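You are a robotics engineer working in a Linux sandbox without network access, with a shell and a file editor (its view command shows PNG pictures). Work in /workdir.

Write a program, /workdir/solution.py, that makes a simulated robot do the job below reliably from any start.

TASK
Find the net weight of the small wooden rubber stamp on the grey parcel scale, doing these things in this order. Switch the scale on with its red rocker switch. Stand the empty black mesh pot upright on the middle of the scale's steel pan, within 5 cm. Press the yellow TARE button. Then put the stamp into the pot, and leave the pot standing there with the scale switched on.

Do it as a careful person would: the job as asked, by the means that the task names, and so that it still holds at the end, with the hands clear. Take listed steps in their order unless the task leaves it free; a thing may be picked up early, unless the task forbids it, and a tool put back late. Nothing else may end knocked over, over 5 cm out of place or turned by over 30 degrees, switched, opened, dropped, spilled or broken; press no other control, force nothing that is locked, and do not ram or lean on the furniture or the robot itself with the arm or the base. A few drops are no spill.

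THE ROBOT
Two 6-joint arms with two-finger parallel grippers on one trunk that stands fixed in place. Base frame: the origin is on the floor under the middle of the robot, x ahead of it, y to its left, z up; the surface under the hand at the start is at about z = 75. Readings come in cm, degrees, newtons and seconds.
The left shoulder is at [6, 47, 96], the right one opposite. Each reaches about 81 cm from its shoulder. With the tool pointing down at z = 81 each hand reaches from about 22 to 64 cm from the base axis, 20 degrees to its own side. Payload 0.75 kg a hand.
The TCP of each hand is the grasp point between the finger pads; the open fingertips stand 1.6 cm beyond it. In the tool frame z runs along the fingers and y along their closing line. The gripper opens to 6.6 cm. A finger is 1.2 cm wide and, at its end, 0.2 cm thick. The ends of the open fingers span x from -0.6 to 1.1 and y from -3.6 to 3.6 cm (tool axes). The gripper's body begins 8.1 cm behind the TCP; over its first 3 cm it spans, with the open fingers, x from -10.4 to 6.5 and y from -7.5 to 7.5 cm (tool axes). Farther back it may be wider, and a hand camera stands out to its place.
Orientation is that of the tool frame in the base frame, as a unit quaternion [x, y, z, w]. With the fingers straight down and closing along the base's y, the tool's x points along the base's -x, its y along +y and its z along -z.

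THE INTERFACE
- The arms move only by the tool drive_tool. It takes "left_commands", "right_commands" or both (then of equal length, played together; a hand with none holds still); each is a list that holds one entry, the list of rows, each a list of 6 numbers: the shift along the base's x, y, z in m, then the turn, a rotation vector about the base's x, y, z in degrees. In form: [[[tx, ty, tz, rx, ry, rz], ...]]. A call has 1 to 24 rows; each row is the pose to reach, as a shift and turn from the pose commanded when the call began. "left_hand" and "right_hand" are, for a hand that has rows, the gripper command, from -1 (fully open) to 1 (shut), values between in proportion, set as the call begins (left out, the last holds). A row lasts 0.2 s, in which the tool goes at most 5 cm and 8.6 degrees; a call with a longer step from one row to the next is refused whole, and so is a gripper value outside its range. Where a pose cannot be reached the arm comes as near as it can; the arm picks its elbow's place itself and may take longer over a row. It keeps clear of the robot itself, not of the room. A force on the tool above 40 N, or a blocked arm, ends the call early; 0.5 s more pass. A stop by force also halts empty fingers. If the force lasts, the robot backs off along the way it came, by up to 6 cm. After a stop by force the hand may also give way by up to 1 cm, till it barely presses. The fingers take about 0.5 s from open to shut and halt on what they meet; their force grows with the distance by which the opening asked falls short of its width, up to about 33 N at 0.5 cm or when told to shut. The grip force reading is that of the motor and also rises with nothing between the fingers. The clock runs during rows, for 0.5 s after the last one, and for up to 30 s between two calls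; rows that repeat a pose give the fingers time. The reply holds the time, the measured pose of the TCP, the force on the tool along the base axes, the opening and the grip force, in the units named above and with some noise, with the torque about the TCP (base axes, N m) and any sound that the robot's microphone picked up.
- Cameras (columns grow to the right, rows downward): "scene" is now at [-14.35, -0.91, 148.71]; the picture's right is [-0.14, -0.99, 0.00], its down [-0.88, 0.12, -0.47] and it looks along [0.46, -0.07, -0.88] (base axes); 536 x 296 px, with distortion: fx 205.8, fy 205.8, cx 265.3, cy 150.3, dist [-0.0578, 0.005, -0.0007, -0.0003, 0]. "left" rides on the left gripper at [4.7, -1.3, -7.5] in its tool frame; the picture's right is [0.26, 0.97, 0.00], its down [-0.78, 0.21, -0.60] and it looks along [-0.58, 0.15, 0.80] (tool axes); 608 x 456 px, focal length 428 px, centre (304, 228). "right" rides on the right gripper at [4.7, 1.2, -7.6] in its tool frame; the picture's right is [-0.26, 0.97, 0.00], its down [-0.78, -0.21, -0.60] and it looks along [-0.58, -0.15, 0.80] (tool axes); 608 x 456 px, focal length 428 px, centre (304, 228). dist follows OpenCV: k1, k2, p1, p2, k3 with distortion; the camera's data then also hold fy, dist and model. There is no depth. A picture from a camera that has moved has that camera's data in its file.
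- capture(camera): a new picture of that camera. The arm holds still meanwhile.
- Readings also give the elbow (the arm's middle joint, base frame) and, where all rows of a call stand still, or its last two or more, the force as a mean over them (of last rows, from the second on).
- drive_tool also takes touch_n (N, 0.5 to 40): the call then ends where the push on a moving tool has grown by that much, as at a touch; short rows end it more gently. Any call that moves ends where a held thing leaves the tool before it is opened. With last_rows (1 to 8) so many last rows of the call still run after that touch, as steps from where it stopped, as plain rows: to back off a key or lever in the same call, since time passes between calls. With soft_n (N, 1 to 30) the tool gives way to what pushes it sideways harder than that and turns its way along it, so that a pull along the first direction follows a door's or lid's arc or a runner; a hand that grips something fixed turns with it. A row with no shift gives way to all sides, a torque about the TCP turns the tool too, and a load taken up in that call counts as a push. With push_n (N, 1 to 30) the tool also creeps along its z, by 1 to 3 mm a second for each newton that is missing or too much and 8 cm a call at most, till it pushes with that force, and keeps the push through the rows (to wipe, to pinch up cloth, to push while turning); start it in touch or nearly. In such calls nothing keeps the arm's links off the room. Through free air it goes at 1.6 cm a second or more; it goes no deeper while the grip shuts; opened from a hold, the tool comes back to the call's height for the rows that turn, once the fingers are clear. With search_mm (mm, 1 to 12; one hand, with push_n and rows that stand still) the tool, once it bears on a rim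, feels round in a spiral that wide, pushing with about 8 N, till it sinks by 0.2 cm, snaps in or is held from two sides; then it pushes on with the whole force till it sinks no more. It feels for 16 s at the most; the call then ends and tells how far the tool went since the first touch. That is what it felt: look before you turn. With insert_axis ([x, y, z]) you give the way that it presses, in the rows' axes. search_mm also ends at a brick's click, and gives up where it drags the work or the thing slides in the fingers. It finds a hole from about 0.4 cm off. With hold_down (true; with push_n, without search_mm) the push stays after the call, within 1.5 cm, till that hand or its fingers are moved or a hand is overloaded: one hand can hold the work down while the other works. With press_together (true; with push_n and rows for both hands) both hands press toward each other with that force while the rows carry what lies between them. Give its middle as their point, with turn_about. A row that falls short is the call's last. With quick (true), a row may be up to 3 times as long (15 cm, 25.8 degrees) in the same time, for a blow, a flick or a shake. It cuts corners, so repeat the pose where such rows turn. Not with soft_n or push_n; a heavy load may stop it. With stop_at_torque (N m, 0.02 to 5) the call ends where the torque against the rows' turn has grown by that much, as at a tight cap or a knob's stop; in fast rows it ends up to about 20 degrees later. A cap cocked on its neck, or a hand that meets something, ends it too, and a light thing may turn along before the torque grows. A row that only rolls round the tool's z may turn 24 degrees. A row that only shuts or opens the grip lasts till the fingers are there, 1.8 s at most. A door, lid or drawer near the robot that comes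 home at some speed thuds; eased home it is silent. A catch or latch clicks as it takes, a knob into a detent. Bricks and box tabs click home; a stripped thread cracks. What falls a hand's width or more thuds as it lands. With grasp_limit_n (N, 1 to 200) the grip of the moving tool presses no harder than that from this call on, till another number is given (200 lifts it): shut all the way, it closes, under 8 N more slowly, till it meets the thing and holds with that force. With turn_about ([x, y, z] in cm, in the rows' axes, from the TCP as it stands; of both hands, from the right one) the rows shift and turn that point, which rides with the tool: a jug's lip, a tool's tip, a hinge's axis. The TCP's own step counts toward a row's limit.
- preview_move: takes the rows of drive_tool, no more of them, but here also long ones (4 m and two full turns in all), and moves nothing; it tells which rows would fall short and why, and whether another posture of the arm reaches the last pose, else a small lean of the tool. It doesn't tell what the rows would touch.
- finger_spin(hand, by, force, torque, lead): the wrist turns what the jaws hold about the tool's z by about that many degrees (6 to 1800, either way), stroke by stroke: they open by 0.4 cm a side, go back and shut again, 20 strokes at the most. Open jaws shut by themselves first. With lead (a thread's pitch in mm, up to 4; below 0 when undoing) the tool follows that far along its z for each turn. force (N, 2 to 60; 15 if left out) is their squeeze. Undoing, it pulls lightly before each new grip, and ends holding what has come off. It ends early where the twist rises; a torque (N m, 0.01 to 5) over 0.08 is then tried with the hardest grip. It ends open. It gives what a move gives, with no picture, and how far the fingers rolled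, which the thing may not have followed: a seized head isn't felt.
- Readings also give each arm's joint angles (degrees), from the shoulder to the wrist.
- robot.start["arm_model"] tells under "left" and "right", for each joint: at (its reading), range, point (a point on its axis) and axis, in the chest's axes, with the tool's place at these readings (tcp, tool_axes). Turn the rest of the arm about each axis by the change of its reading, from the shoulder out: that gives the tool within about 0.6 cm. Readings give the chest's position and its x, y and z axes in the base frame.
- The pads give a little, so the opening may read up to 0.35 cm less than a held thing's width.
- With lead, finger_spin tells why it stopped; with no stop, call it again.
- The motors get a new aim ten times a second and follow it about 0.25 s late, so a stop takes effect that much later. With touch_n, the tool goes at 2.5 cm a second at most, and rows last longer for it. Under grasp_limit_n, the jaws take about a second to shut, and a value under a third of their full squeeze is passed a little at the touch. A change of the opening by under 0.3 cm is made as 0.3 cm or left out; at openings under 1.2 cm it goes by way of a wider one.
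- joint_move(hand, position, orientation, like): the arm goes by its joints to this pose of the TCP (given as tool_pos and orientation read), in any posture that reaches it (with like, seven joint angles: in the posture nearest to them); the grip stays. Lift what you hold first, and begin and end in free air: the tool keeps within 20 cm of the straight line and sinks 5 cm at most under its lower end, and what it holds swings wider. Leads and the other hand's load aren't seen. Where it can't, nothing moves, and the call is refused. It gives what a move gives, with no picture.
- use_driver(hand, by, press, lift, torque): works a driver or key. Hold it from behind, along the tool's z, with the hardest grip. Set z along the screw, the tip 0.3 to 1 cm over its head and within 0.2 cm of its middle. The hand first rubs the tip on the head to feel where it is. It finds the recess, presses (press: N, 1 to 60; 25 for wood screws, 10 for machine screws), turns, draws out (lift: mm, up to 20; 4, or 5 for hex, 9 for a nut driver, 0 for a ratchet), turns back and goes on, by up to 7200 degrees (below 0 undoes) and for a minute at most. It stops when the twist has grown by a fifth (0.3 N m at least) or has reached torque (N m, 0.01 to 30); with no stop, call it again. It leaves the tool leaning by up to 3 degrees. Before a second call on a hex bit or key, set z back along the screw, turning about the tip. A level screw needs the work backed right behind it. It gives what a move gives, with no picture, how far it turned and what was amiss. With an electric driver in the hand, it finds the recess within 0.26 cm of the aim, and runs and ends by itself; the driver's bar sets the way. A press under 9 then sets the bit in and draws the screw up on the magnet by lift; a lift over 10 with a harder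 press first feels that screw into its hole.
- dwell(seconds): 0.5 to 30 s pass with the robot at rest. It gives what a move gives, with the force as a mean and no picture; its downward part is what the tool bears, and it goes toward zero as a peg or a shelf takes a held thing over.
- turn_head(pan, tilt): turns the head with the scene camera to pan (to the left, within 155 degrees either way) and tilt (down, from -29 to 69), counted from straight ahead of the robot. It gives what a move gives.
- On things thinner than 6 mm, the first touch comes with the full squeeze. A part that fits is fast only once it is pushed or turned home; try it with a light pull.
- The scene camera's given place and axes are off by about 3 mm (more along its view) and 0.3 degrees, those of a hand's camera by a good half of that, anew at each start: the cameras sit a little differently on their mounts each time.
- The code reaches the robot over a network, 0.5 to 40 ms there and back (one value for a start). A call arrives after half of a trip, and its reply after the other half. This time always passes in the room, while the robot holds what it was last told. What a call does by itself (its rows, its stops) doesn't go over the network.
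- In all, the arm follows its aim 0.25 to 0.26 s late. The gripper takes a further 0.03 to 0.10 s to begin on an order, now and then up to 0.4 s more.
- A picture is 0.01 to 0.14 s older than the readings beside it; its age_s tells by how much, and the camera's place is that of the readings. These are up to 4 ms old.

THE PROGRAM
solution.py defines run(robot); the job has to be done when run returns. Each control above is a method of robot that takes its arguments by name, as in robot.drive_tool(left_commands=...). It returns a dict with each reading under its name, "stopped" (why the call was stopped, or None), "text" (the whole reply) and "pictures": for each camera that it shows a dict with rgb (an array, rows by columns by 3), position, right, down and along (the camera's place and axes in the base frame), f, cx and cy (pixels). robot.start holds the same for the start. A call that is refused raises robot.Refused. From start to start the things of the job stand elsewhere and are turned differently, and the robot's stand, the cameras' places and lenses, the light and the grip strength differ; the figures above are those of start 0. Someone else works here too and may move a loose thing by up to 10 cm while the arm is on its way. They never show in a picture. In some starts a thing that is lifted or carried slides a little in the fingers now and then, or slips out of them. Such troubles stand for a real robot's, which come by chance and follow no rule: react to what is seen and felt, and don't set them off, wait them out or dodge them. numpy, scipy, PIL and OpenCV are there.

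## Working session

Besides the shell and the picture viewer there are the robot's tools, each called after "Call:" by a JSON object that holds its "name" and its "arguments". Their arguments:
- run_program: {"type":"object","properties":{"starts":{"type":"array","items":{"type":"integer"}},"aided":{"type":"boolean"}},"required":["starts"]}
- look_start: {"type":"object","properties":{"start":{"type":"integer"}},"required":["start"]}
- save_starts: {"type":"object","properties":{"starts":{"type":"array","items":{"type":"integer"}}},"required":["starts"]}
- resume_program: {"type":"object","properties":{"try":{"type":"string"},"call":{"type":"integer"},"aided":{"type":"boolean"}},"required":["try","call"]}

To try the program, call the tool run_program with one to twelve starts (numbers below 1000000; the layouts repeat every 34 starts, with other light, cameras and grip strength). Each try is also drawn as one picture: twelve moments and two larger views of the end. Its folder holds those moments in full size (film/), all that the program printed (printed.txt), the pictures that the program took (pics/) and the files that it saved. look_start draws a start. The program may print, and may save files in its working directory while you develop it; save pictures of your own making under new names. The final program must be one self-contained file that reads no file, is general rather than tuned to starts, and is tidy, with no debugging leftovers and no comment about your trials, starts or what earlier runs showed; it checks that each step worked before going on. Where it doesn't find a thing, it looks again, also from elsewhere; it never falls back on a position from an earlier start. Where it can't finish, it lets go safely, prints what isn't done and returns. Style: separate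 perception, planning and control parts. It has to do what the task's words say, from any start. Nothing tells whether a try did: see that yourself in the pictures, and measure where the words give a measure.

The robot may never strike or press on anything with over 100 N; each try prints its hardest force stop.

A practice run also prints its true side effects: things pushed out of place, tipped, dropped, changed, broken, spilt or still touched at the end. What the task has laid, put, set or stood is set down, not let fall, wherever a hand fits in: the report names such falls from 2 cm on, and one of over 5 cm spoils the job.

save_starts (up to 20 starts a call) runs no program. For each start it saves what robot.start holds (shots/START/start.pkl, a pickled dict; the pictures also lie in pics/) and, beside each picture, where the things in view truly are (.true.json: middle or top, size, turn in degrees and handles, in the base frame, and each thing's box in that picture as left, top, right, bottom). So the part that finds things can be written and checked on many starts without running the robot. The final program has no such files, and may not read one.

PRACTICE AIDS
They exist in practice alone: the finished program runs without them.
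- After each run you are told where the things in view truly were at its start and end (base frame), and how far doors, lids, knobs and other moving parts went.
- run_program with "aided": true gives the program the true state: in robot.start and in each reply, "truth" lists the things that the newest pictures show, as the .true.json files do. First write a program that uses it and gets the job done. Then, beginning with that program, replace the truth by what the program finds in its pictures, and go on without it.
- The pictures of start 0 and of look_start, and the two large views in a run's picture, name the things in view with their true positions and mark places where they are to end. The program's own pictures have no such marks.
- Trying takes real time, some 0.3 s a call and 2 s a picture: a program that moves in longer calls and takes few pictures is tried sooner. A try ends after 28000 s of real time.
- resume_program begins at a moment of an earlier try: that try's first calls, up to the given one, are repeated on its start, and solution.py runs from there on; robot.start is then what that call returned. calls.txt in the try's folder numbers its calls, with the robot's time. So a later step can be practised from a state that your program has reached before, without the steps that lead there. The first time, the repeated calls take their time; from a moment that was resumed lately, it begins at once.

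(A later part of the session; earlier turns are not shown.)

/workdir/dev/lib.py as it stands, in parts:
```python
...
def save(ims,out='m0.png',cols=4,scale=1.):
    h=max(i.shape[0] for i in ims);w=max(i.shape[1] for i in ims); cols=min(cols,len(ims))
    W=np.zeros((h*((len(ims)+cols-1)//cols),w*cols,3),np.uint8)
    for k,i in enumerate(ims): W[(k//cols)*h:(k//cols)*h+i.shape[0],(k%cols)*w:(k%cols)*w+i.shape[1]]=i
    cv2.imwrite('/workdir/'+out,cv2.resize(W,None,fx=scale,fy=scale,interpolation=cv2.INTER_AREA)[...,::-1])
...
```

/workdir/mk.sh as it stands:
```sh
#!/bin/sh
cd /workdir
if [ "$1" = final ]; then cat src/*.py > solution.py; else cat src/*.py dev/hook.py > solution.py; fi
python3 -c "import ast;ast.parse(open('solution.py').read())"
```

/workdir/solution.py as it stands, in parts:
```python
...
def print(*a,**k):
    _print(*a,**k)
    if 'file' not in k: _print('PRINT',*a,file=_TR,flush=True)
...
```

View /workdir/m0.png

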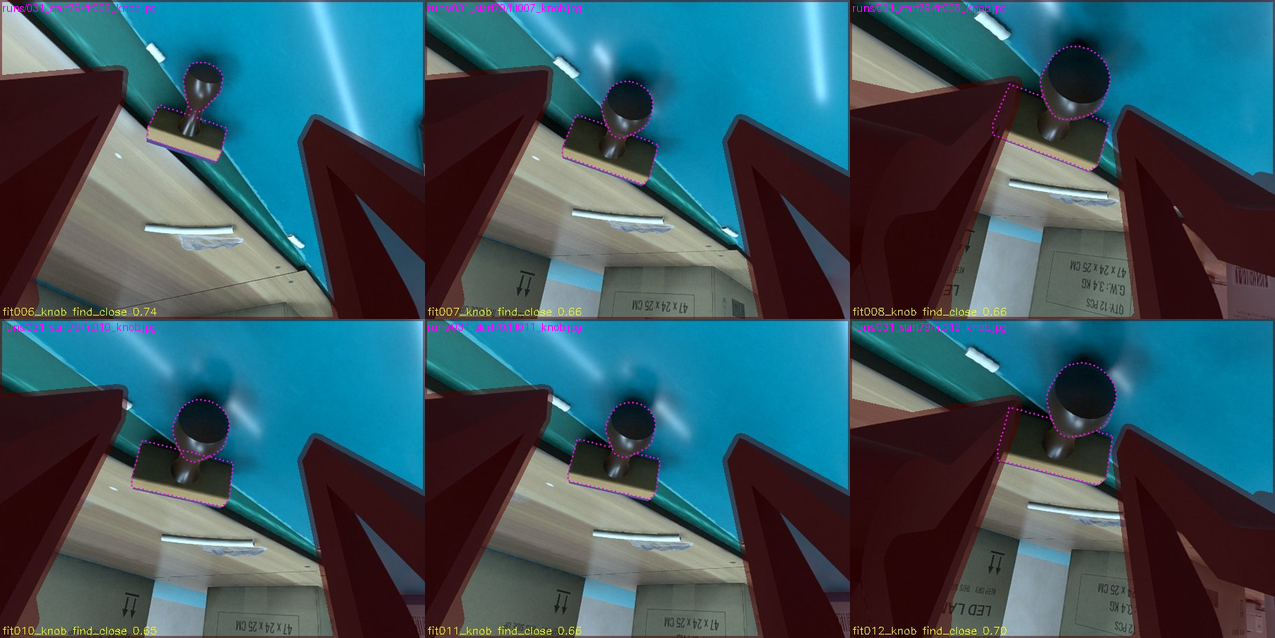

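Call:
{"name": "resume_program", "arguments": {"try": "014_start41", "call": 70, "aided": true}}

```text
start 41: the program ran to its end; ended at 428 s after 161 calls; force stops 0; side effects: none; picture: runs/032_start41/film.png
truly, at the start (base frame, cm): scale switch middle [29.9, 11.1, 79.5], turned to -8.0 degrees (shut -8.0, open 8.0); pen pot middle [57.2, -31.2, 79.9], turned -174.0 degrees; scale platter top [44.2, -3.9, 80.8], turned -174.0 degrees; tare button middle [36.3, 11.8, 79.5], slid to -0.0 (shut 0.0, open 0.3); rubber stamp middle [53.2, 29.4, 78.7], turned 112.0 degrees; parcel scale middle [43.9, -0.9, 77.9], turned -174.0 degrees
truly, at the end (base frame, cm): scale switch middle [29.8, 11.1, 79.5], turned to 8.0 degrees (shut -8.0, open 8.0); pen pot middle [42.9, -1.5, 85.7], turned -13.0 degrees; tare button middle [36.3, 11.8, 79.5], slid to -0.0 (shut 0.0, open 0.3); rubber stamp middle [42.9, -1.2, 84.9], turned 82.0 degrees; pen pot top [42.9, -1.5, 81.2], turned -13.0 degrees; marker pen middle [45.0, 50.0, 75.9], turned -90.0 degrees
truly, parts that move: scale switch turns from -8 (shut) to 8 (open) degrees: -8 at the start, -8 to 8 on the way, 8 at the end; tare button slides from 0 (shut) to 3 (open) mm: -0 at the start, -0 to 2.6 on the way, -0 at the end; pressure roller turns from 0 (shut) to 360 (open) degrees: 0 at the start, 0 to 0 on the way, 0 at the end; tape hub turns from 0 (shut) to 360 (open) degrees: 0 at the start, 0 to 0 on the way, 0 at the end
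The stamp's net weight is 35 g.
```

```bash
cd /workdir && ./mk.sh final && python3 - <<'E'
import ast,re,collections
src=open('solution.py').read()
t=ast.parse(src)
defs=set()
for n in ast.walk(t):
    if isinstance(n,(ast.FunctionDef,ast.ClassDef)): defs.add(n.name)
for n in t.body:
    if isinstance(n,ast.Assign):
        for tg in n.targets:
            for m in ast.walk(tg):
                if isinstance(m,ast.Name): defs.add(m.id)
    if isinstance(n,(ast.Import,ast.ImportFrom)):
        for a in n.names: defs.add(a.asname or a.name)
uses=collections.Counter()
for n in ast.walk(t):
    if isinstance(n,ast.Name) and isinstance(n.ctx,ast.Load): uses[n.id]+=1
    if isinstance(n,ast.Attribute) and isinstance(n.ctx,ast.Load): uses[n.attr]+=1
print('unused',[d for d in defs if not uses[d] and not d.startswith('__')])
# unused args/locals
for f in ast.walk(t):
    if isinstance(f,ast.FunctionDef):
        loads={n.id for n in ast.walk(f) if isinstance(n,ast.Name) and isinstance(n.ctx,ast.Load)}
        stores={n.id for n in ast.walk(f) if isinstance(n,ast.Name) and isinstance(n.ctx,ast.Store)}|{a.arg for a in f.args.args}
        un=[s for s in stores-loads if s not in('_','self')]
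        if un: print(f.name,un)
# attributes stored but never read
st={n.attr for n in ast.walk(t) if isinstance(n,ast.Attribute) and isinstance(n.ctx,ast.Store)}
print('attrs',[a for a in st if not uses[a]])
print(len(src.splitlines()), max(len(l) for l in src.splitlines()))
print(re.findall(r'.*(?:truth|open\(|trial|start \d).*',src))
E
grep -n '^# ---' -B3 solution.py | head -60; tail -5 solution.py
```

```text
unused []
likely_poses ['score']
attrs []
1592 119
[]
82-        return Pose(about + R @ (self.p - about), R @ self.R)
83-
84-
85:# ---------------------------------------------------------------------------------------------
86-# Shapes: each thing is a few convex parts in its own frame
87:# ---------------------------------------------------------------------------------------------
--
220-STAMP = Thing("stamp", (BLOCK, NECK, KNOB), box((-3, 3), (-1.4, 1.4), (0, 7.5)), range(0, 180, 18), (11.0, 4.0),
221-              (0.9, 3.2))
222-
223:# ---------------------------------------------------------------------------------------------
224-# Perception
225:# ---------------------------------------------------------------------------------------------
--
578-def read_display(view, scale):
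579-    image, shown = display_image(view, scale)
580-    return read_digits(image) if shown > 0.93 else None
581:# ---------------------------------------------------------------------------------------------
582-# Planning
583:# ---------------------------------------------------------------------------------------------
--
954-    return cheapest(options())
955-
956-
957:# ---------------------------------------------------------------------------------------------
958-# Control
959:# ---------------------------------------------------------------------------------------------
            print(f"Setback: {setback}.")


def run(robot):
    Job(robot).run()
```

```bash
cd /workdir && python3 - <<'E'
import glob
fs=sorted(glob.glob('src/*.py'))
for f in fs:
    s=open(f).read().rstrip('\n')+'\n'
    if f!=fs[-1]: s+='\n\n'
    open(f,'w').write(s)
E
./mk.sh final && grep -n '^# ---' -B3 solution.py | head -40 && tail -3 solution.py && cp solution.py dev/final_v1.py
```

```text
82-        return Pose(about + R @ (self.p - about), R @ self.R)
83-
84-
85:# ---------------------------------------------------------------------------------------------
86-# Shapes: each thing is a few convex parts in its own frame
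87:# ---------------------------------------------------------------------------------------------
--
221-              (0.9, 3.2))
222-
223-
224:# ---------------------------------------------------------------------------------------------
225-# Perception
226:# ---------------------------------------------------------------------------------------------
--
581-    return read_digits(image) if shown > 0.93 else None
582-
583-
584:# ---------------------------------------------------------------------------------------------
585-# Planning
586:# ---------------------------------------------------------------------------------------------
--
957-    return cheapest(options())
958-
959-
960:# ---------------------------------------------------------------------------------------------
961-# Control
962:# ---------------------------------------------------------------------------------------------

def run(robot):
    Job(robot).run()
```

Call:
{"name": "run_program", "arguments": {"starts": [24,25,26,27,28,29,30,31,32,33]}}

```text
start 24: the program ran to its end; ended at 234 s after 151 calls; force stops 0; side effects: none; picture: runs/033_start24/film.png
truly, at the start (base frame, cm): scale switch middle [59.8, -26.2, 79.8], turned to -8.0 degrees (shut -8.0, open 8.0); pen pot middle [49.6, -38.2, 79.9], turned 174.0 degrees; scale platter top [51.3, -7.3, 81.0], turned -14.0 degrees; tare button middle [53.5, -24.7, 79.7], slid to -0.0 (shut 0.0, open 0.3); rubber stamp middle [43.5, 27.8, 78.7], turned -80.0 degrees; pen pot top [49.6, -38.2, 75.4], turned 174.0 degrees; parcel scale middle [50.6, -10.2, 78.1], turned -14.0 degrees; sleeve offcut middle [61.3, -40.6, 74.5], turned -90.0 degrees
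truly, at the end (base frame, cm): pen pot middle [49.4, -5.3, 85.9], turned -135.0 degrees; tare button middle [53.5, -24.7, 79.7], slid to -0.0 (shut 0.0, open 0.3); rubber stamp middle [49.4, -5.6, 85.1], turned -74.0 degrees; marker pen middle [40.0, 45.0, 75.9], turned -90.0 degrees
truly, parts that move: scale switch turns from -8 (shut) to 8 (open) degrees: -8 at the start, -8 to 8 on the way, 8 at the end; tare button slides from 0 (shut) to 3 (open) mm: -0 at the start, -0 to 2.7 on the way, -0 at the end; tape hub turns from 0 (shut) to 360 (open) degrees: 0 at the start, 0 to 0 on the way, 0 at the end; pressure roller turns from 0 (shut) to 360 (open) degrees: 0 at the start, 0 to 0 on the way, 0 at the end; tape brake turns from 0 (shut) to 7 (open) degrees: -0 at the start, -0 to -0 on the way, -0 at the end
The stamp's net weight is 35 g.

start 25: the program ran to its end; ended at 318 s after 201 calls; force stops 0; side effects: none; picture: runs/033_start25/film.png
truly, at the start (base frame, cm): scale switch middle [40.6, -7.7, 79.5], turned to -8.0 degrees (shut -8.0, open 8.0); pen pot middle [56.8, -36.0, 79.9], turned 113.0 degrees; scale platter top [57.0, 5.0, 80.8], turned -90.0 degrees; tare button middle [40.6, -1.2, 79.5], slid to -0.0 (shut 0.0, open 0.3); rubber stamp middle [52.7, 28.6, 78.7], turned 64.0 degrees; pen pot top [56.8, -36.0, 75.4], turned 113.0 degrees; parcel scale middle [54.0, 5.0, 77.9], turned -90.0 degrees
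truly, at the end (base frame, cm): scale switch middle [40.6, -7.7, 79.5], turned to 8.0 degrees (shut -8.0, open 8.0); pen pot middle [54.9, 6.8, 85.7], turned 127.0 degrees; scale platter top [57.0, 5.0, 80.8], turned -90.0 degrees; tare button middle [40.6, -1.2, 79.5], slid to -0.0 (shut 0.0, open 0.3); rubber stamp middle [55.2, 6.7, 84.9], turned 66.0 degrees; pen pot top [54.9, 6.8, 81.2], turned 127.0 degrees; marker pen middle [50.0, 50.0, 75.9], turned -90.0 degrees
truly, parts that move: scale switch turns from -8 (shut) to 8 (open) degrees: -8 at the start, -8 to 8 on the way, 8 at the end; tare button slides from 0 (shut) to 3 (open) mm: -0 at the start, -0 to 2.2 on the way, -0 at the end; tape hub turns from 0 (shut) to 360 (open) degrees: 0 at the start, 0 to 0 on the way, 0 at the end; pressure roller turns from 0 (shut) to 360 (open) degrees: 0 at the start, 0 to 0 on the way, 0 at the end
Setback: the pot stands too far from the middle of the pan.
The stamp's net weight is 35 g.

start 26: the program ran to its end; ended at 252 s after 154 calls; force stops 0; side effects: none; picture: runs/033_start26/film.png
truly, at the start (base frame, cm): scale switch middle [45.6, -12.0, 79.6], turned to -8.0 degrees (shut -8.0, open 8.0); pen pot middle [38.8, -36.2, 79.9], turned -17.0 degrees; scale platter top [60.1, 2.8, 81.0], turned -82.0 degrees; tare button middle [44.7, -5.6, 79.6], slid to -0.0 (shut 0.0, open 0.3); rubber stamp middle [56.5, 29.1, 78.7], turned 173.0 degrees; pen pot top [38.8, -36.2, 75.4], turned -17.0 degrees; parcel scale middle [57.2, 2.4, 78.1], turned -82.0 degrees; sleeve snippet middle [60.8, 28.6, 75.1], turned -90.0 degrees
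truly, at the end (base frame, cm): pen pot middle [56.7, 3.5, 85.9], turned -6.0 degrees; tare button middle [44.7, -5.6, 79.6], slid to -0.0 (shut 0.0, open 0.3); rubber stamp middle [56.8, 3.2, 85.1], turned 174.0 degrees; pen pot top [56.8, 3.5, 81.4], turned -6.0 degrees; marker pen middle [45.0, 50.0, 75.9], turned -90.0 degrees
truly, parts that move: scale switch turns from -8 (shut) to 8 (open) degrees: -8 at the start, -8 to 8 on the way, 8 at the end; tare button slides from 0 (shut) to 3 (open) mm: -0 at the start, -0 to 2.3 on the way, -0 at the end; pressure roller turns from 0 (shut) to 360 (open) degrees: 0 at the start, 0 to 0 on the way, 0 at the end; tape hub turns from 0 (shut) to 360 (open) degrees: 0 at the start, 0 to 0 on the way, 0 at the end; tape brake turns from 0 (shut) to 7 (open) degrees: -0 at the start, -0 to -0 on the way, -0 at the end
The stamp's net weight is 35 g.

start 27: the program ran to its end; ended at 220 s after 140 calls; force stops 0; side effects: none; picture: runs/033_start27/film.png
truly, at the start (base frame, cm): scale switch middle [30.3, 15.4, 79.5], turned to -8.0 degrees (shut -8.0, open 8.0); pen pot middle [43.3, -33.0, 79.9], turned -112.0 degrees; scale platter top [40.9, -2.4, 80.8], turned 173.0 degrees; tare button middle [36.8, 14.6, 79.5], slid to -0.0 (shut 0.0, open 0.3); rubber stamp middle [47.0, 35.0, 78.7], turned 132.0 degrees; pen pot top [43.3, -33.0, 75.4], turned -112.0 degrees; parcel scale middle [41.3, 0.6, 77.9], turned 173.0 degrees; sleeve offcut middle [61.3, -30.6, 74.5], turned -90.0 degrees
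truly, at the end (base frame, cm): scale switch middle [30.3, 15.4, 79.5], turned to 8.0 degrees (shut -8.0, open 8.0); pen pot middle [39.8, -1.0, 85.7], turned -76.0 degrees; scale platter top [40.9, -2.4, 80.8], turned 173.0 degrees; tare button middle [36.8, 14.6, 79.5], slid to -0.0 (shut 0.0, open 0.3); rubber stamp middle [39.7, -1.0, 84.9], turned 111.0 degrees; pen pot top [39.8, -1.0, 81.2], turned -76.0 degrees; marker pen middle [40.0, 55.0, 75.9], turned -90.0 degrees; sleeve offcut middle [55.5, -56.0, 75.1], turned -90.0 degrees; sleeve offcut middle [58.2, -49.8, 75.0], turned -89.0 degrees
truly, parts that move: scale switch turns from -8 (shut) to 8 (open) degrees: -8 at the start, -8 to 8 on the way, 8 at the end; tare button slides from 0 (shut) to 3 (open) mm: -0 at the start, -0 to 2.8 on the way, -0 at the end; pressure roller turns from 0 (shut) to 360 (open) degrees: 0 at the start, 0 to 0 on the way, 0 at the end; tape hub turns from 0 (shut) to 360 (open) degrees: 0 at the start, 0 to 0 on the way, 0 at the end
The stamp's net weight is 35 g.

start 28: the program ran to its end; ended at 326 s after 202 calls; force stops 0; side effects: none; picture: runs/033_start28/film.png
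truly, at the start (base frame, cm): scale switch middle [41.6, -7.3, 79.6], turned to -8.0 degrees (shut -8.0, open 8.0); pen pot middle [44.1, -34.4, 79.9], turned -30.0 degrees; scale platter top [60.5, 1.2, 81.0], turned -104.0 degrees; tare button middle [43.1, -0.9, 79.6], slid to -0.0 (shut 0.0, open 0.3); rubber stamp middle [51.3, 36.4, 78.7], turned 149.0 degrees; pen pot top [44.1, -34.4, 75.4], turned -30.0 degrees; parcel scale middle [57.6, 2.0, 78.1], turned -104.0 degrees; sleeve offcut middle [66.3, -30.6, 74.5], turned -90.0 degrees; sleeve offcut middle [68.5, -30.9, 74.7], turned -90.0 degrees
truly, at the end (base frame, cm): pen pot middle [58.9, 3.2, 85.9], turned -13.0 degrees; scale platter top [60.5, 1.2, 81.0], turned -104.0 degrees; tare button middle [43.1, -0.9, 79.6], slid to -0.0 (shut 0.0, open 0.3); rubber stamp middle [59.0, 2.9, 85.1], turned 149.0 degrees; marker pen middle [45.0, 55.0, 75.9], turned -90.0 degrees
truly, parts that move: scale switch turns from -8 (shut) to 8 (open) degrees: -8 at the start, -8 to 8 on the way, 8 at the end; tare button slides from 0 (shut) to 3 (open) mm: -0 at the start, -0 to 1.9 on the way, -0 at the end; pressure roller turns from 0 (shut) to 360 (open) degrees: 0 at the start, 0 to 0 on the way, 0 at the end; tape hub turns from 0 (shut) to 360 (open) degrees: 0 at the start, 0 to 0 on the way, 0 at the end; tape brake turns from 0 (shut) to 7 (open) degrees: -0 at the start, -0 to -0 on the way, -0 at the end
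Setback: the pot isn't where it was seen.
Setback: the pot stands too far from the middle of the pan.
The stamp's net weight is 35 g.

start 29: the program ran to its end; ended at 249 s after 159 calls; force stops 0; side effects: none; picture: runs/033_start29/film.png
truly, at the start (base frame, cm): scale switch middle [49.8, 27.0, 79.8], turned to -8.0 degrees (shut -8.0, open 8.0); pen pot middle [31.8, -21.7, 79.9], turned -29.0 degrees; scale platter top [54.4, 6.7, 80.9], turned 155.0 degrees; tare button middle [55.7, 24.2, 79.8], slid to -0.0 (shut 0.0, open 0.3); rubber stamp middle [44.5, 43.6, 78.7], turned -63.0 degrees; pen pot top [31.8, -21.7, 75.4], turned -29.0 degrees; parcel scale middle [55.7, 9.5, 78.1], turned 155.0 degrees; sleeve snippet middle [60.8, 33.6, 75.1], turned -90.0 degrees
truly, at the end (base frame, cm): scale switch middle [49.8, 27.0, 79.8], turned to 8.0 degrees (shut -8.0, open 8.0); pen pot middle [50.3, 7.9, 85.8], turned -10.0 degrees; scale platter top [54.4, 6.7, 80.9], turned 155.0 degrees; tare button middle [55.7, 24.2, 79.8], slid to -0.0 (shut 0.0, open 0.3); rubber stamp middle [50.5, 8.2, 85.1], turned -77.0 degrees; pen pot top [50.3, 8.0, 81.3], turned -10.0 degrees; marker pen middle [45.0, 55.0, 75.9], turned -90.0 degrees
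truly, parts that move: scale switch turns from -8 (shut) to 8 (open) degrees: -8 at the start, -8 to 8 on the way, 8 at the end; tare button slides from 0 (shut) to 3 (open) mm: -0 at the start, -0 to 2.9 on the way, -0 at the end; pressure roller turns from 0 (shut) to 360 (open) degrees: 0 at the start, 0 to 0 on the way, 0 at the end; tape hub turns from 0 (shut) to 360 (open) degrees: 0 at the start, 0 to 0 on the way, 0 at the end; tape brake turns from 0 (shut) to 7 (open) degrees: -0 at the start, -0 to -0 on the way, -0 at the end
The stamp's net weight is 35 g.

start 30: the program ran to its end; ended at 217 s after 139 calls; force stops 1, the hardest at 50 N; side effects: none; picture: runs/033_start30/film.png
truly, at the start (base frame, cm): scale switch middle [32.6, 22.3, 79.5], turned to -8.0 degrees (shut -8.0, open 8.0); pen pot middle [52.0, -22.5, 79.9], turned 105.0 degrees; scale platter top [45.4, 6.1, 80.8], turned -179.0 degrees; tare button middle [39.0, 22.4, 79.5], slid to -0.0 (shut 0.0, open 0.3); rubber stamp middle [48.3, 37.5, 78.7], turned 33.0 degrees; pen pot top [52.0, -22.5, 75.4], turned 105.0 degrees; parcel scale middle [45.4, 9.1, 77.9], turned -179.0 degrees; sleeve snippet middle [60.8, 33.6, 75.1], turned -90.0 degrees
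truly, at the end (base frame, cm): scale switch middle [32.6, 22.3, 79.5], turned to 8.0 degrees (shut -8.0, open 8.0); pen pot middle [44.1, 6.0, 85.7], turned 124.0 degrees; scale platter top [45.5, 6.1, 80.8], turned -179.0 degrees; tare button middle [39.1, 22.4, 79.5], slid to -0.0 (shut 0.0, open 0.3); rubber stamp middle [44.2, 5.9, 84.9], turned 13.0 degrees; pen pot top [44.1, 6.0, 81.2], turned 124.0 degrees; marker pen middle [45.0, 55.0, 75.9], turned -90.0 degrees
truly, parts that move: scale switch turns from -8 (shut) to 8 (open) degrees: -8 at the start, -8 to 8 on the way, 8 at the end; tare button slides from 0 (shut) to 3 (open) mm: -0 at the start, -0 to 3 on the way, -0 at the end; pressure roller turns from 0 (shut) to 360 (open) degrees: 0 at the start, 0 to 0 on the way, 0 at the end; tape hub turns from 0 (shut) to 360 (open) degrees: 0 at the start, 0 to 0 on the way, 0 at the end
The stamp's net weight is 35 g.

start 31: the program ran to its end; ended at 276 s after 176 calls; force stops 0; side effects: none; picture: runs/033_start31/film.png
truly, at the start (base frame, cm): pen pot middle [30.7, -31.6, 79.9], turned 97.0 degrees; scale platter top [40.4, 8.8, 80.8], turned 1.0 degrees; tare button middle [47.0, -7.5, 79.5], slid to -0.0 (shut 0.0, open 0.3); rubber stamp middle [42.1, 28.3, 78.7], turned 22.0 degrees; parcel scale middle [40.5, 5.8, 77.9], turned 1.0 degrees; sleeve offcut middle [61.3, -40.6, 74.5], turned -90.0 degrees; sleeve offcut middle [63.5, -40.9, 74.7], turned -90.0 degrees
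truly, at the end (base frame, cm): scale switch middle [53.5, -7.3, 79.5], turned to 8.0 degrees (shut -8.0, open 8.0); pen pot middle [38.7, 8.6, 85.7], turned 118.0 degrees; scale platter top [40.4, 8.8, 80.8], turned 1.0 degrees; tare button middle [47.0, -7.5, 79.5], slid to -0.0 (shut 0.0, open 0.3); rubber stamp middle [38.5, 8.5, 84.9], turned 0.0 degrees; pen pot top [38.7, 8.6, 81.2], turned 118.0 degrees; marker pen middle [40.0, 45.0, 75.9], turned -90.0 degrees
truly, parts that move: tare button slides from 0 (shut) to 3 (open) mm: -0 at the start, -0 to 2.8 on the way, -0 at the end; pressure roller turns from 0 (shut) to 360 (open) degrees: 0 at the start, 0 to 0 on the way, 0 at the end; tape hub turns from 0 (shut) to 360 (open) degrees: 0 at the start, 0 to 0 on the way, 0 at the end; tape brake turns from 0 (shut) to 7 (open) degrees: -0 at the start, -0 to -0 on the way, -0 at the end; scale switch turns from -8 (shut) to 8 (open) degrees: -8 at the start, -8 to 8 on the way, 8 at the end
Setback: the pot isn't where it was seen.
The stamp's net weight is 35 g.

start 32: the program ran to its end; ended at 228 s after 153 calls; force stops 0; side effects: none; picture: runs/033_start32/film.png
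truly, at the start (base frame, cm): scale switch middle [34.5, 10.5, 79.6], turned to -8.0 degrees (shut -8.0, open 8.0); pen pot middle [40.2, -31.6, 79.9], turned 18.0 degrees; scale platter top [45.4, -7.1, 81.0], turned 174.0 degrees; tare button middle [41.0, 9.9, 79.6], slid to -0.0 (shut 0.0, open 0.3); rubber stamp middle [42.0, 22.1, 78.7], turned 77.0 degrees; pen pot top [40.2, -31.6, 75.4], turned 18.0 degrees; parcel scale middle [45.8, -4.1, 78.1], turned 174.0 degrees; sleeve snippet middle [50.8, 18.6, 75.1], turned -90.0 degrees
truly, at the end (base frame, cm): scale switch middle [34.5, 10.5, 79.6], turned to 8.0 degrees (shut -8.0, open 8.0); pen pot middle [43.5, -3.6, 85.8], turned 55.0 degrees; scale platter top [45.4, -7.1, 81.0], turned 174.0 degrees; tare button middle [41.0, 9.9, 79.6], slid to -0.0 (shut 0.0, open 0.3); rubber stamp middle [43.3, -3.8, 85.1], turned 79.0 degrees; pen pot top [43.5, -3.6, 81.3], turned 55.0 degrees; marker pen middle [35.0, 40.0, 75.9], turned -90.0 degrees; sleeve offcut middle [58.5, -45.9, 74.7], turned -90.0 degrees; crumpled tape scrap middle [59.7, 41.8, 75.8], turned -112.0 degrees; sleeve offcut middle [60.4, 37.7, 75.6], turned -90.0 degrees
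truly, parts that move: scale switch turns from -8 (shut) to 8 (open) degrees: -8 at the start, -8 to 8 on the way, 8 at the end; tare button slides from 0 (shut) to 3 (open) mm: -0 at the start, -0 to 3 on the way, -0 at the end; pressure roller turns from 0 (shut) to 360 (open) degrees: 0 at the start, 0 to 0 on the way, 0 at the end; tape hub turns from 0 (shut) to 360 (open) degrees: 0 at the start, 0 to 0 on the way, 0 at the end
The stamp's net weight is 35 g.

start 33: the program ran to its end; ended at 308 s after 157 calls; force stops 0; side effects: none; picture: runs/033_start33/film.png
truly, at the start (base frame, cm): scale switch middle [25.2, 22.7, 79.5], turned to -8.0 degrees (shut -8.0, open 8.0); pen pot middle [32.1, -17.6, 79.9], turned -38.0 degrees; scale platter top [39.6, 7.8, 80.8], turned -174.0 degrees; tare button middle [31.6, 23.4, 79.5], slid to -0.0 (shut 0.0, open 0.3); rubber stamp middle [29.2, 39.2, 78.7], turned 73.0 degrees; pen pot top [32.1, -17.6, 75.4], turned -38.0 degrees; parcel scale middle [39.3, 10.8, 77.9], turned -174.0 degrees
truly, at the end (base frame, cm): scale switch middle [25.2, 22.7, 79.5], turned to 8.0 degrees (shut -8.0, open 8.0); pen pot middle [38.7, 7.5, 85.7], turned -14.0 degrees; tare button middle [31.6, 23.4, 79.5], slid to -0.0 (shut 0.0, open 0.3); rubber stamp middle [39.0, 7.2, 84.9], turned 64.0 degrees; pen pot top [38.7, 7.5, 81.2], turned -14.0 degrees; marker pen middle [40.0, 55.0, 75.9], turned -90.0 degrees; sleeve offcut middle [55.5, -56.0, 75.1], turned -90.0 degrees; sleeve offcut middle [58.2, -49.8, 75.0], turned -89.0 degrees; parcel scale middle [39.3, 10.8, 77.9], turned -174.0 degrees
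truly, parts that move: scale switch turns from -8 (shut) to 8 (open) degrees: -8 at the start, -8 to 8 on the way, 8 at the end; tare button slides from 0 (shut) to 3 (open) mm: -0 at the start, -0 to 3 on the way, -0 at the end; pressure roller turns from 0 (shut) to 360 (open) degrees: 0 at the start, 0 to 0 on the way, 0 at the end
The stamp's net weight is 35 g.
```

```bash
cd /workdir && ls runs/033_start30 runs/033_start30/film | head -40; cat runs/033_start30/printed.txt; python3 - <<'E'
from PIL import Image
ims=[Image.open(f'runs/033_start{k}/film.png') for k in range(24,34)]
print(ims[0].size)
W,H=640,352
out=Image.new('RGB',(W*3,H*4))
for i,im in enumerate(ims):
    out.paste(im.crop((0,623,640,975)),((i%3)*W,(i//3)*H))
out.save('m0.png')
E
```

```text
runs/033_start30:
calls.txt
film
film.png
pics
printed.txt
solution.py

runs/033_start30/film:
00_0s.png
01_13s.png
02_31s.png
03_51s.png
04_65s.png
05_85s.png
06_100s.png
07_116s.png
08_134s.png
09_164s.png
10_200s.png
11_217s.png
The stamp's net weight is 35 g.
(1280, 1000)
```

View /workdir/m0.png

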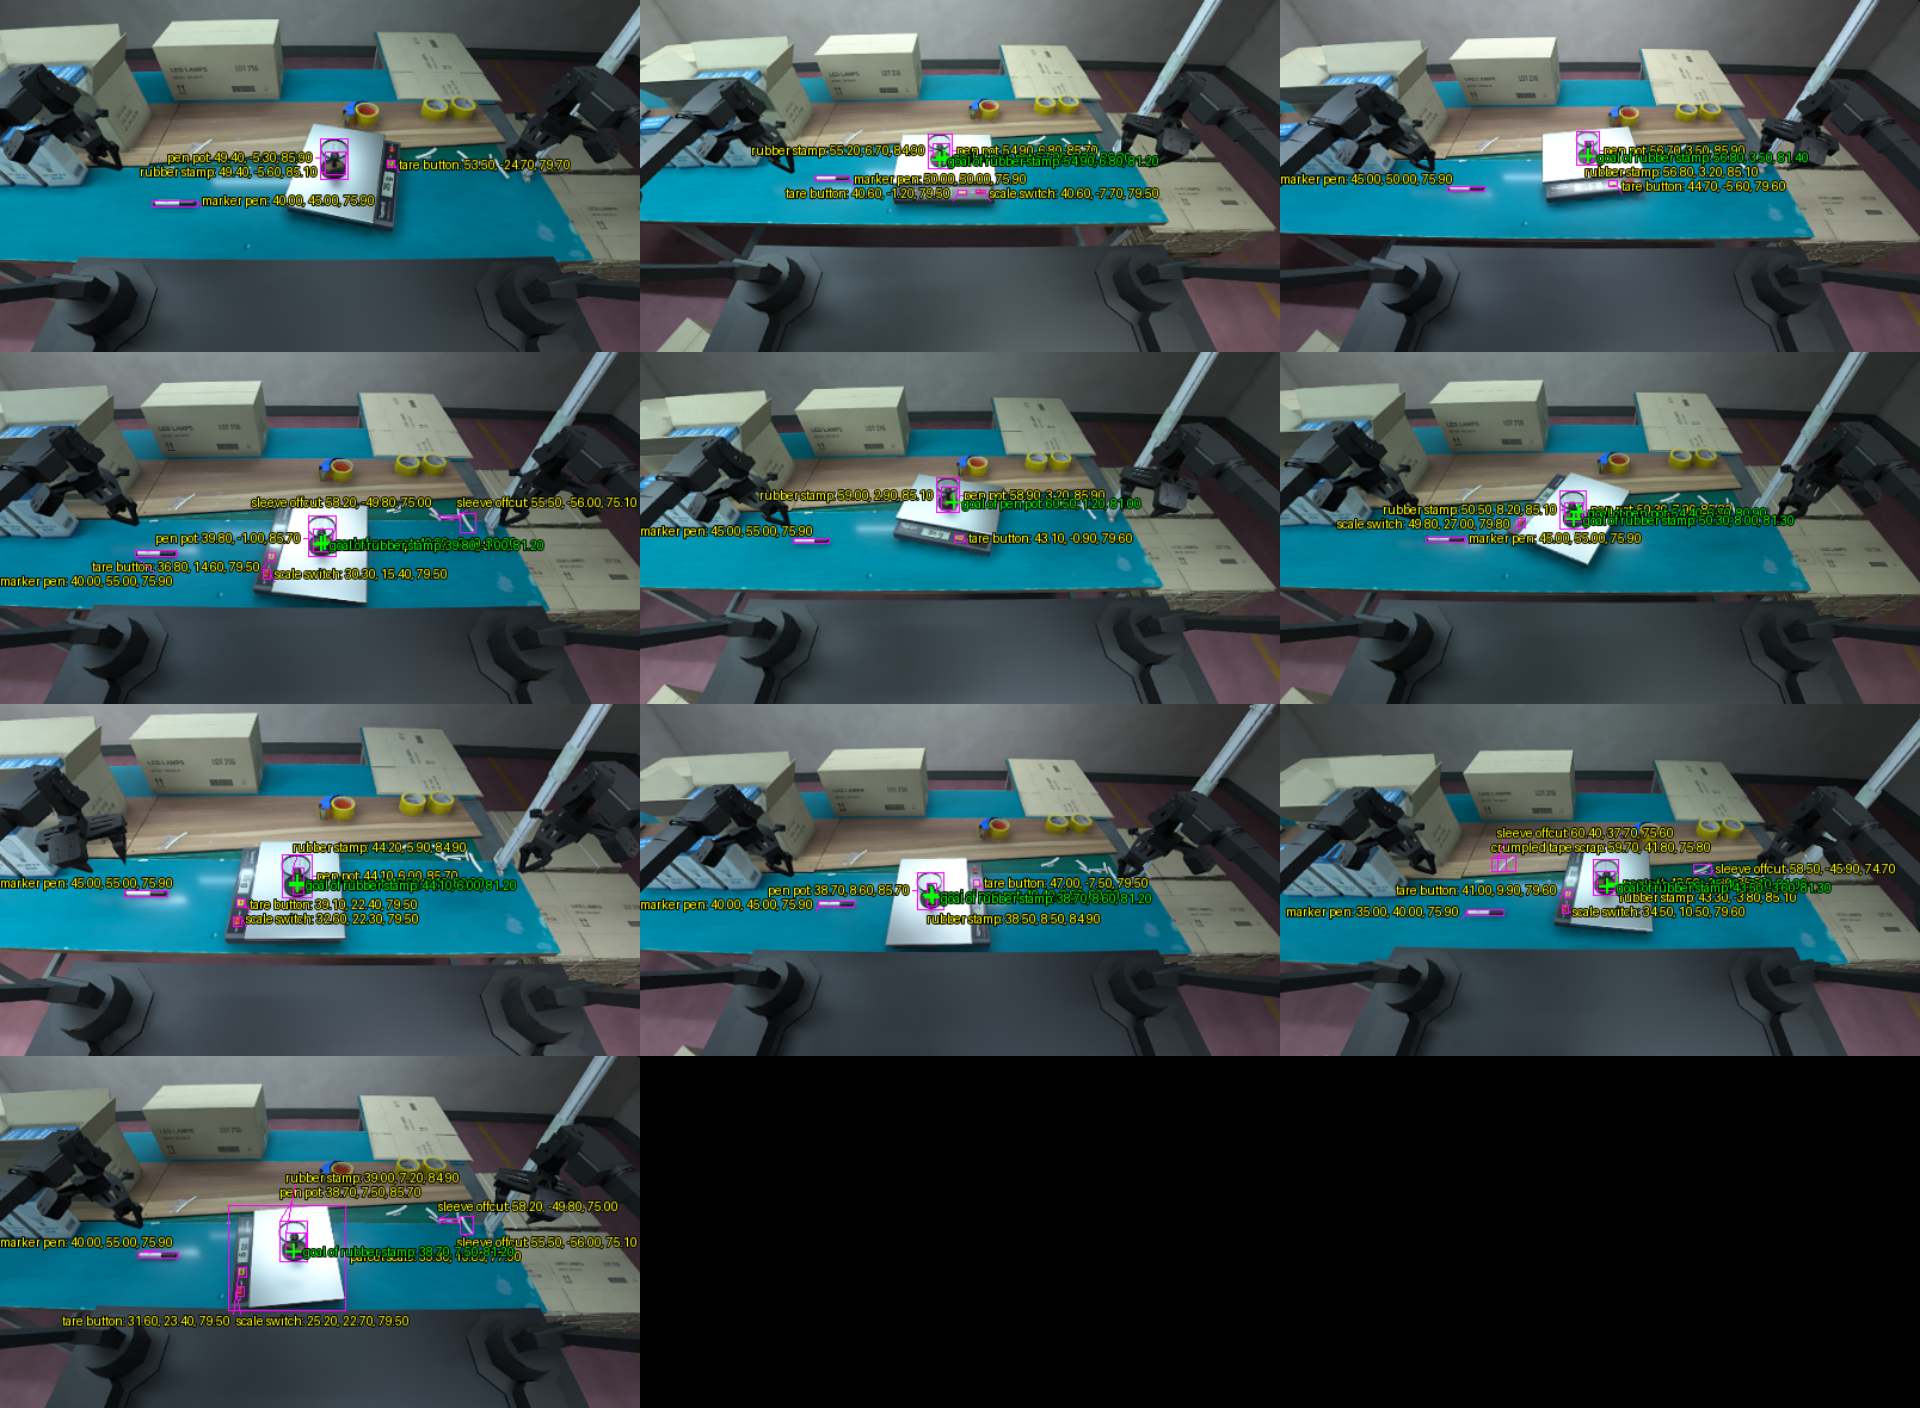

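```bash
cd /workdir
./mk.sh; cat dev/c29.py
```

```text
from lib import *
import glob,re
num=r'\[\s*([-\d.]+)[, ]+([-\d.]+)[, ]+([-\d.]+)\s*\]'
for R in sorted(glob.glob('/workdir/runs/026_start*')):
    out=[]; s=None
    for l in open(R+'/trace.txt'):
        if l.startswith('LOCATED scale'):
            a=[np.array(list(map(float,m))) for m in re.findall(num,l)]; yaw=float(re.search(r'yaw (\S+)',l)[1])
            s=(a[0]+turn(UP*yaw)@(0,3.1,0),a[1])
        elif l.startswith('LOCATED pot'):
            a=[np.array(list(map(float,m))) for m in re.findall(num,l)]
            if a[0][2]>79: out.append('%.1f/%.1f'%(np.linalg.norm(flat(a[0]-s[0])),np.linalg.norm(flat(a[1]-s[1])))); last=a[1]
        elif l.startswith('LOWERING'): g=l.strip()[9:]
    print(R[-3:],'measured/true',*out,'| from left shoulder %.1f centre %.1f'%(np.linalg.norm(last[:2]-(6,47)),np.linalg.norm(s[1][:2]-(6,47))),g)
```

Call:
{"name": "run_program", "arguments": {"starts": [25,28,29,30,32,24], "aided": true}}

```text
start 25: the program ran to its end; ended at 380 s after 240 calls; force stops 0; side effects: none; picture: runs/034_start25/film.png
truly, at the start (base frame, cm): scale switch middle [40.6, -7.7, 79.5], turned to -8.0 degrees (shut -8.0, open 8.0); pen pot middle [56.8, -36.0, 79.9], turned 113.0 degrees; scale platter top [57.0, 5.0, 80.8], turned -90.0 degrees; tare button middle [40.6, -1.2, 79.5], slid to -0.0 (shut 0.0, open 0.3); rubber stamp middle [52.7, 28.6, 78.7], turned 64.0 degrees; pen pot top [56.8, -36.0, 75.4], turned 113.0 degrees; parcel scale middle [54.0, 5.0, 77.9], turned -90.0 degrees
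truly, at the end (base frame, cm): pen pot middle [56.2, 7.0, 85.7], turned 166.0 degrees; tare button middle [40.6, -1.2, 79.5], slid to -0.0 (shut 0.0, open 0.3); rubber stamp middle [56.2, 6.9, 84.9], turned 83.0 degrees; pen pot top [56.2, 7.0, 81.2], turned 166.0 degrees; marker pen middle [50.0, 50.0, 75.9], turned -90.0 degrees
truly, parts that move: scale switch turns from -8 (shut) to 8 (open) degrees: -8 at the start, -8 to 8 on the way, 8 at the end; tare button slides from 0 (shut) to 3 (open) mm: -0 at the start, -0 to 3 on the way, -0 at the end; tape hub turns from 0 (shut) to 360 (open) degrees: 0 at the start, 0 to 0 on the way, 0 at the end; pressure roller turns from 0 (shut) to 360 (open) degrees: 0 at the start, 0 to 0 on the way, 0 at the end
Setback: the left hand has come down on something.
The stamp's net weight is 35 g.

start 28: the program ran to its end; ended at 306 s after 184 calls; force stops 0; side effects: none; picture: runs/034_start28/film.png
truly, at the start (base frame, cm): scale switch middle [41.6, -7.3, 79.6], turned to -8.0 degrees (shut -8.0, open 8.0); pen pot middle [44.1, -34.4, 79.9], turned -30.0 degrees; scale platter top [60.5, 1.2, 81.0], turned -104.0 degrees; tare button middle [43.1, -0.9, 79.6], slid to -0.0 (shut 0.0, open 0.3); rubber stamp middle [51.3, 36.4, 78.7], turned 149.0 degrees; pen pot top [44.1, -34.4, 75.4], turned -30.0 degrees; parcel scale middle [57.6, 2.0, 78.1], turned -104.0 degrees; sleeve offcut middle [66.3, -30.6, 74.5], turned -90.0 degrees; sleeve offcut middle [68.5, -30.9, 74.7], turned -90.0 degrees
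truly, at the end (base frame, cm): scale switch middle [41.6, -7.3, 79.6], turned to 8.0 degrees (shut -8.0, open 8.0); pen pot middle [58.8, 3.9, 85.9], turned 17.0 degrees; tare button middle [43.1, -0.9, 79.6], slid to -0.0 (shut 0.0, open 0.3); rubber stamp middle [58.8, 3.8, 85.1], turned 150.0 degrees; pen pot top [58.8, 3.9, 81.4], turned 17.0 degrees; marker pen middle [45.0, 55.0, 75.9], turned -90.0 degrees
truly, parts that move: scale switch turns from -8 (shut) to 8 (open) degrees: -8 at the start, -8 to 8 on the way, 8 at the end; tare button slides from 0 (shut) to 3 (open) mm: -0 at the start, -0 to 2.1 on the way, -0 at the end; pressure roller turns from 0 (shut) to 360 (open) degrees: 0 at the start, 0 to 0 on the way, 0 at the end; tape hub turns from 0 (shut) to 360 (open) degrees: 0 at the start, 0 to 0 on the way, 0 at the end; tape brake turns from 0 (shut) to 7 (open) degrees: -0 at the start, -0 to -0 on the way, -0 at the end
Setback: the pot stands too far from the middle of the pan.
The stamp's net weight is 35 g.

start 29: the program ran to its end; ended at 246 s after 153 calls; force stops 0; side effects: none; picture: runs/034_start29/film.png
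truly, at the start (base frame, cm): scale switch middle [49.8, 27.0, 79.8], turned to -8.0 degrees (shut -8.0, open 8.0); pen pot middle [31.8, -21.7, 79.9], turned -29.0 degrees; scale platter top [54.4, 6.7, 80.9], turned 155.0 degrees; tare button middle [55.7, 24.2, 79.8], slid to -0.0 (shut 0.0, open 0.3); rubber stamp middle [44.5, 43.6, 78.7], turned -63.0 degrees; pen pot top [31.8, -21.7, 75.4], turned -29.0 degrees; parcel scale middle [55.7, 9.5, 78.1], turned 155.0 degrees; sleeve snippet middle [60.8, 33.6, 75.1], turned -90.0 degrees
truly, at the end (base frame, cm): scale switch middle [49.8, 27.0, 79.8], turned to 8.0 degrees (shut -8.0, open 8.0); pen pot middle [50.6, 7.5, 85.8], turned -22.0 degrees; scale platter top [54.4, 6.8, 80.9], turned 155.0 degrees; tare button middle [55.7, 24.2, 79.8], slid to -0.0 (shut 0.0, open 0.3); rubber stamp middle [50.7, 7.5, 85.1], turned -78.0 degrees; pen pot top [50.7, 7.5, 81.3], turned -22.0 degrees; marker pen middle [45.0, 55.0, 75.9], turned -90.0 degrees
truly, parts that move: scale switch turns from -8 (shut) to 8 (open) degrees: -8 at the start, -8 to 8 on the way, 8 at the end; tare button slides from 0 (shut) to 3 (open) mm: -0 at the start, -0 to 2.7 on the way, -0 at the end; pressure roller turns from 0 (shut) to 360 (open) degrees: 0 at the start, 0 to 0 on the way, 0 at the end; tape hub turns from 0 (shut) to 360 (open) degrees: 0 at the start, 0 to 0 on the way, 0 at the end; tape brake turns from 0 (shut) to 7 (open) degrees: -0 at the start, -0 to -0 on the way, -0 at the end
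The stamp's net weight is 35 g.

start 30: the program ran to its end; ended at 210 s after 144 calls; force stops 0; side effects: none; picture: runs/034_start30/film.png
truly, at the start (base frame, cm): scale switch middle [32.6, 22.3, 79.5], turned to -8.0 degrees (shut -8.0, open 8.0); pen pot middle [52.0, -22.5, 79.9], turned 105.0 degrees; scale platter top [45.4, 6.1, 80.8], turned -179.0 degrees; tare button middle [39.0, 22.4, 79.5], slid to -0.0 (shut 0.0, open 0.3); rubber stamp middle [48.3, 37.5, 78.7], turned 33.0 degrees; pen pot top [52.0, -22.5, 75.4], turned 105.0 degrees; parcel scale middle [45.4, 9.1, 77.9], turned -179.0 degrees; sleeve snippet middle [60.8, 33.6, 75.1], turned -90.0 degrees
truly, at the end (base frame, cm): scale switch middle [32.5, 22.3, 79.5], turned to 8.0 degrees (shut -8.0, open 8.0); pen pot middle [44.4, 6.0, 85.7], turned 126.0 degrees; scale platter top [45.4, 6.1, 80.8], turned -179.0 degrees; tare button middle [39.0, 22.4, 79.5], slid to -0.0 (shut 0.0, open 0.3); rubber stamp middle [44.4, 5.7, 84.9], turned -6.0 degrees; marker pen middle [45.0, 55.0, 75.9], turned -90.0 degrees
truly, parts that move: scale switch turns from -8 (shut) to 8 (open) degrees: -8 at the start, -8 to 8 on the way, 8 at the end; tare button slides from 0 (shut) to 3 (open) mm: -0 at the start, -0 to 2.5 on the way, -0 at the end; pressure roller turns from 0 (shut) to 360 (open) degrees: 0 at the start, 0 to 0 on the way, 0 at the end; tape hub turns from 0 (shut) to 360 (open) degrees: 0 at the start, 0 to 0 on the way, 0 at the end
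The stamp's net weight is 35 g.

start 32: the program ran to its end; ended at 262 s after 171 calls; force stops 0; side effects: none; picture: runs/034_start32/film.png
truly, at the start (base frame, cm): scale switch middle [34.5, 10.5, 79.6], turned to -8.0 degrees (shut -8.0, open 8.0); pen pot middle [40.2, -31.6, 79.9], turned 18.0 degrees; scale platter top [45.4, -7.1, 81.0], turned 174.0 degrees; tare button middle [41.0, 9.9, 79.6], slid to -0.0 (shut 0.0, open 0.3); rubber stamp middle [42.0, 22.1, 78.7], turned 77.0 degrees; pen pot top [40.2, -31.6, 75.4], turned 18.0 degrees; parcel scale middle [45.8, -4.1, 78.1], turned 174.0 degrees; sleeve snippet middle [50.8, 18.6, 75.1], turned -90.0 degrees
truly, at the end (base frame, cm): scale switch middle [34.5, 10.5, 79.6], turned to 8.0 degrees (shut -8.0, open 8.0); pen pot middle [43.5, -3.7, 85.8], turned 54.0 degrees; tare button middle [41.0, 9.9, 79.6], slid to -0.0 (shut 0.0, open 0.3); rubber stamp middle [43.5, -3.7, 85.1], turned 82.0 degrees; pen pot top [43.6, -3.7, 81.3], turned 54.0 degrees; marker pen middle [35.0, 40.0, 75.9], turned -90.0 degrees; sleeve offcut middle [58.5, -45.9, 74.7], turned -90.0 degrees; sleeve offcut middle [60.4, 37.7, 75.6], turned -90.0 degrees
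truly, parts that move: scale switch turns from -8 (shut) to 8 (open) degrees: -8 at the start, -8 to 8 on the way, 8 at the end; tare button slides from 0 (shut) to 3 (open) mm: -0 at the start, -0 to 3 on the way, -0 at the end; pressure roller turns from 0 (shut) to 360 (open) degrees: 0 at the start, 0 to 0 on the way, 0 at the end; tape hub turns from 0 (shut) to 360 (open) degrees: 0 at the start, 0 to 0 on the way, 0 at the end
Setback: the display stays dark.
The stamp's net weight is 35 g.

start 24: the program ran to its end; ended at 248 s after 161 calls; force stops 0; side effects: none; picture: runs/034_start24/film.png
truly, at the start (base frame, cm): scale switch middle [59.8, -26.2, 79.8], turned to -8.0 degrees (shut -8.0, open 8.0); pen pot middle [49.6, -38.2, 79.9], turned 174.0 degrees; scale platter top [51.3, -7.3, 81.0], turned -14.0 degrees; tare button middle [53.5, -24.7, 79.7], slid to -0.0 (shut 0.0, open 0.3); rubber stamp middle [43.5, 27.8, 78.7], turned -80.0 degrees; pen pot top [49.6, -38.2, 75.4], turned 174.0 degrees; parcel scale middle [50.6, -10.2, 78.1], turned -14.0 degrees; sleeve offcut middle [61.3, -40.6, 74.5], turned -90.0 degrees
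truly, at the end (base frame, cm): pen pot middle [49.6, -5.6, 85.9], turned -137.0 degrees; scale platter top [51.3, -7.3, 81.0], turned -14.0 degrees; tare button middle [53.5, -24.7, 79.7], slid to -0.0 (shut 0.0, open 0.3); rubber stamp middle [49.5, -5.7, 85.1], turned -76.0 degrees; marker pen middle [40.0, 45.0, 75.9], turned -90.0 degrees
truly, parts that move: scale switch turns from -8 (shut) to 8 (open) degrees: -8 at the start, -8 to 8 on the way, 8 at the end; tare button slides from 0 (shut) to 3 (open) mm: -0 at the start, -0 to 2.2 on the way, -0 at the end; tape hub turns from 0 (shut) to 360 (open) degrees: 0 at the start, 0 to 0 on the way, 0 at the end; pressure roller turns from 0 (shut) to 360 (open) degrees: 0 at the start, 0 to 0 on the way, 0 at the end; tape brake turns from 0 (shut) to 7 (open) degrees: -0 at the start, -0 to -0 on the way, -0 at the end
The stamp's net weight is 35 g.
```

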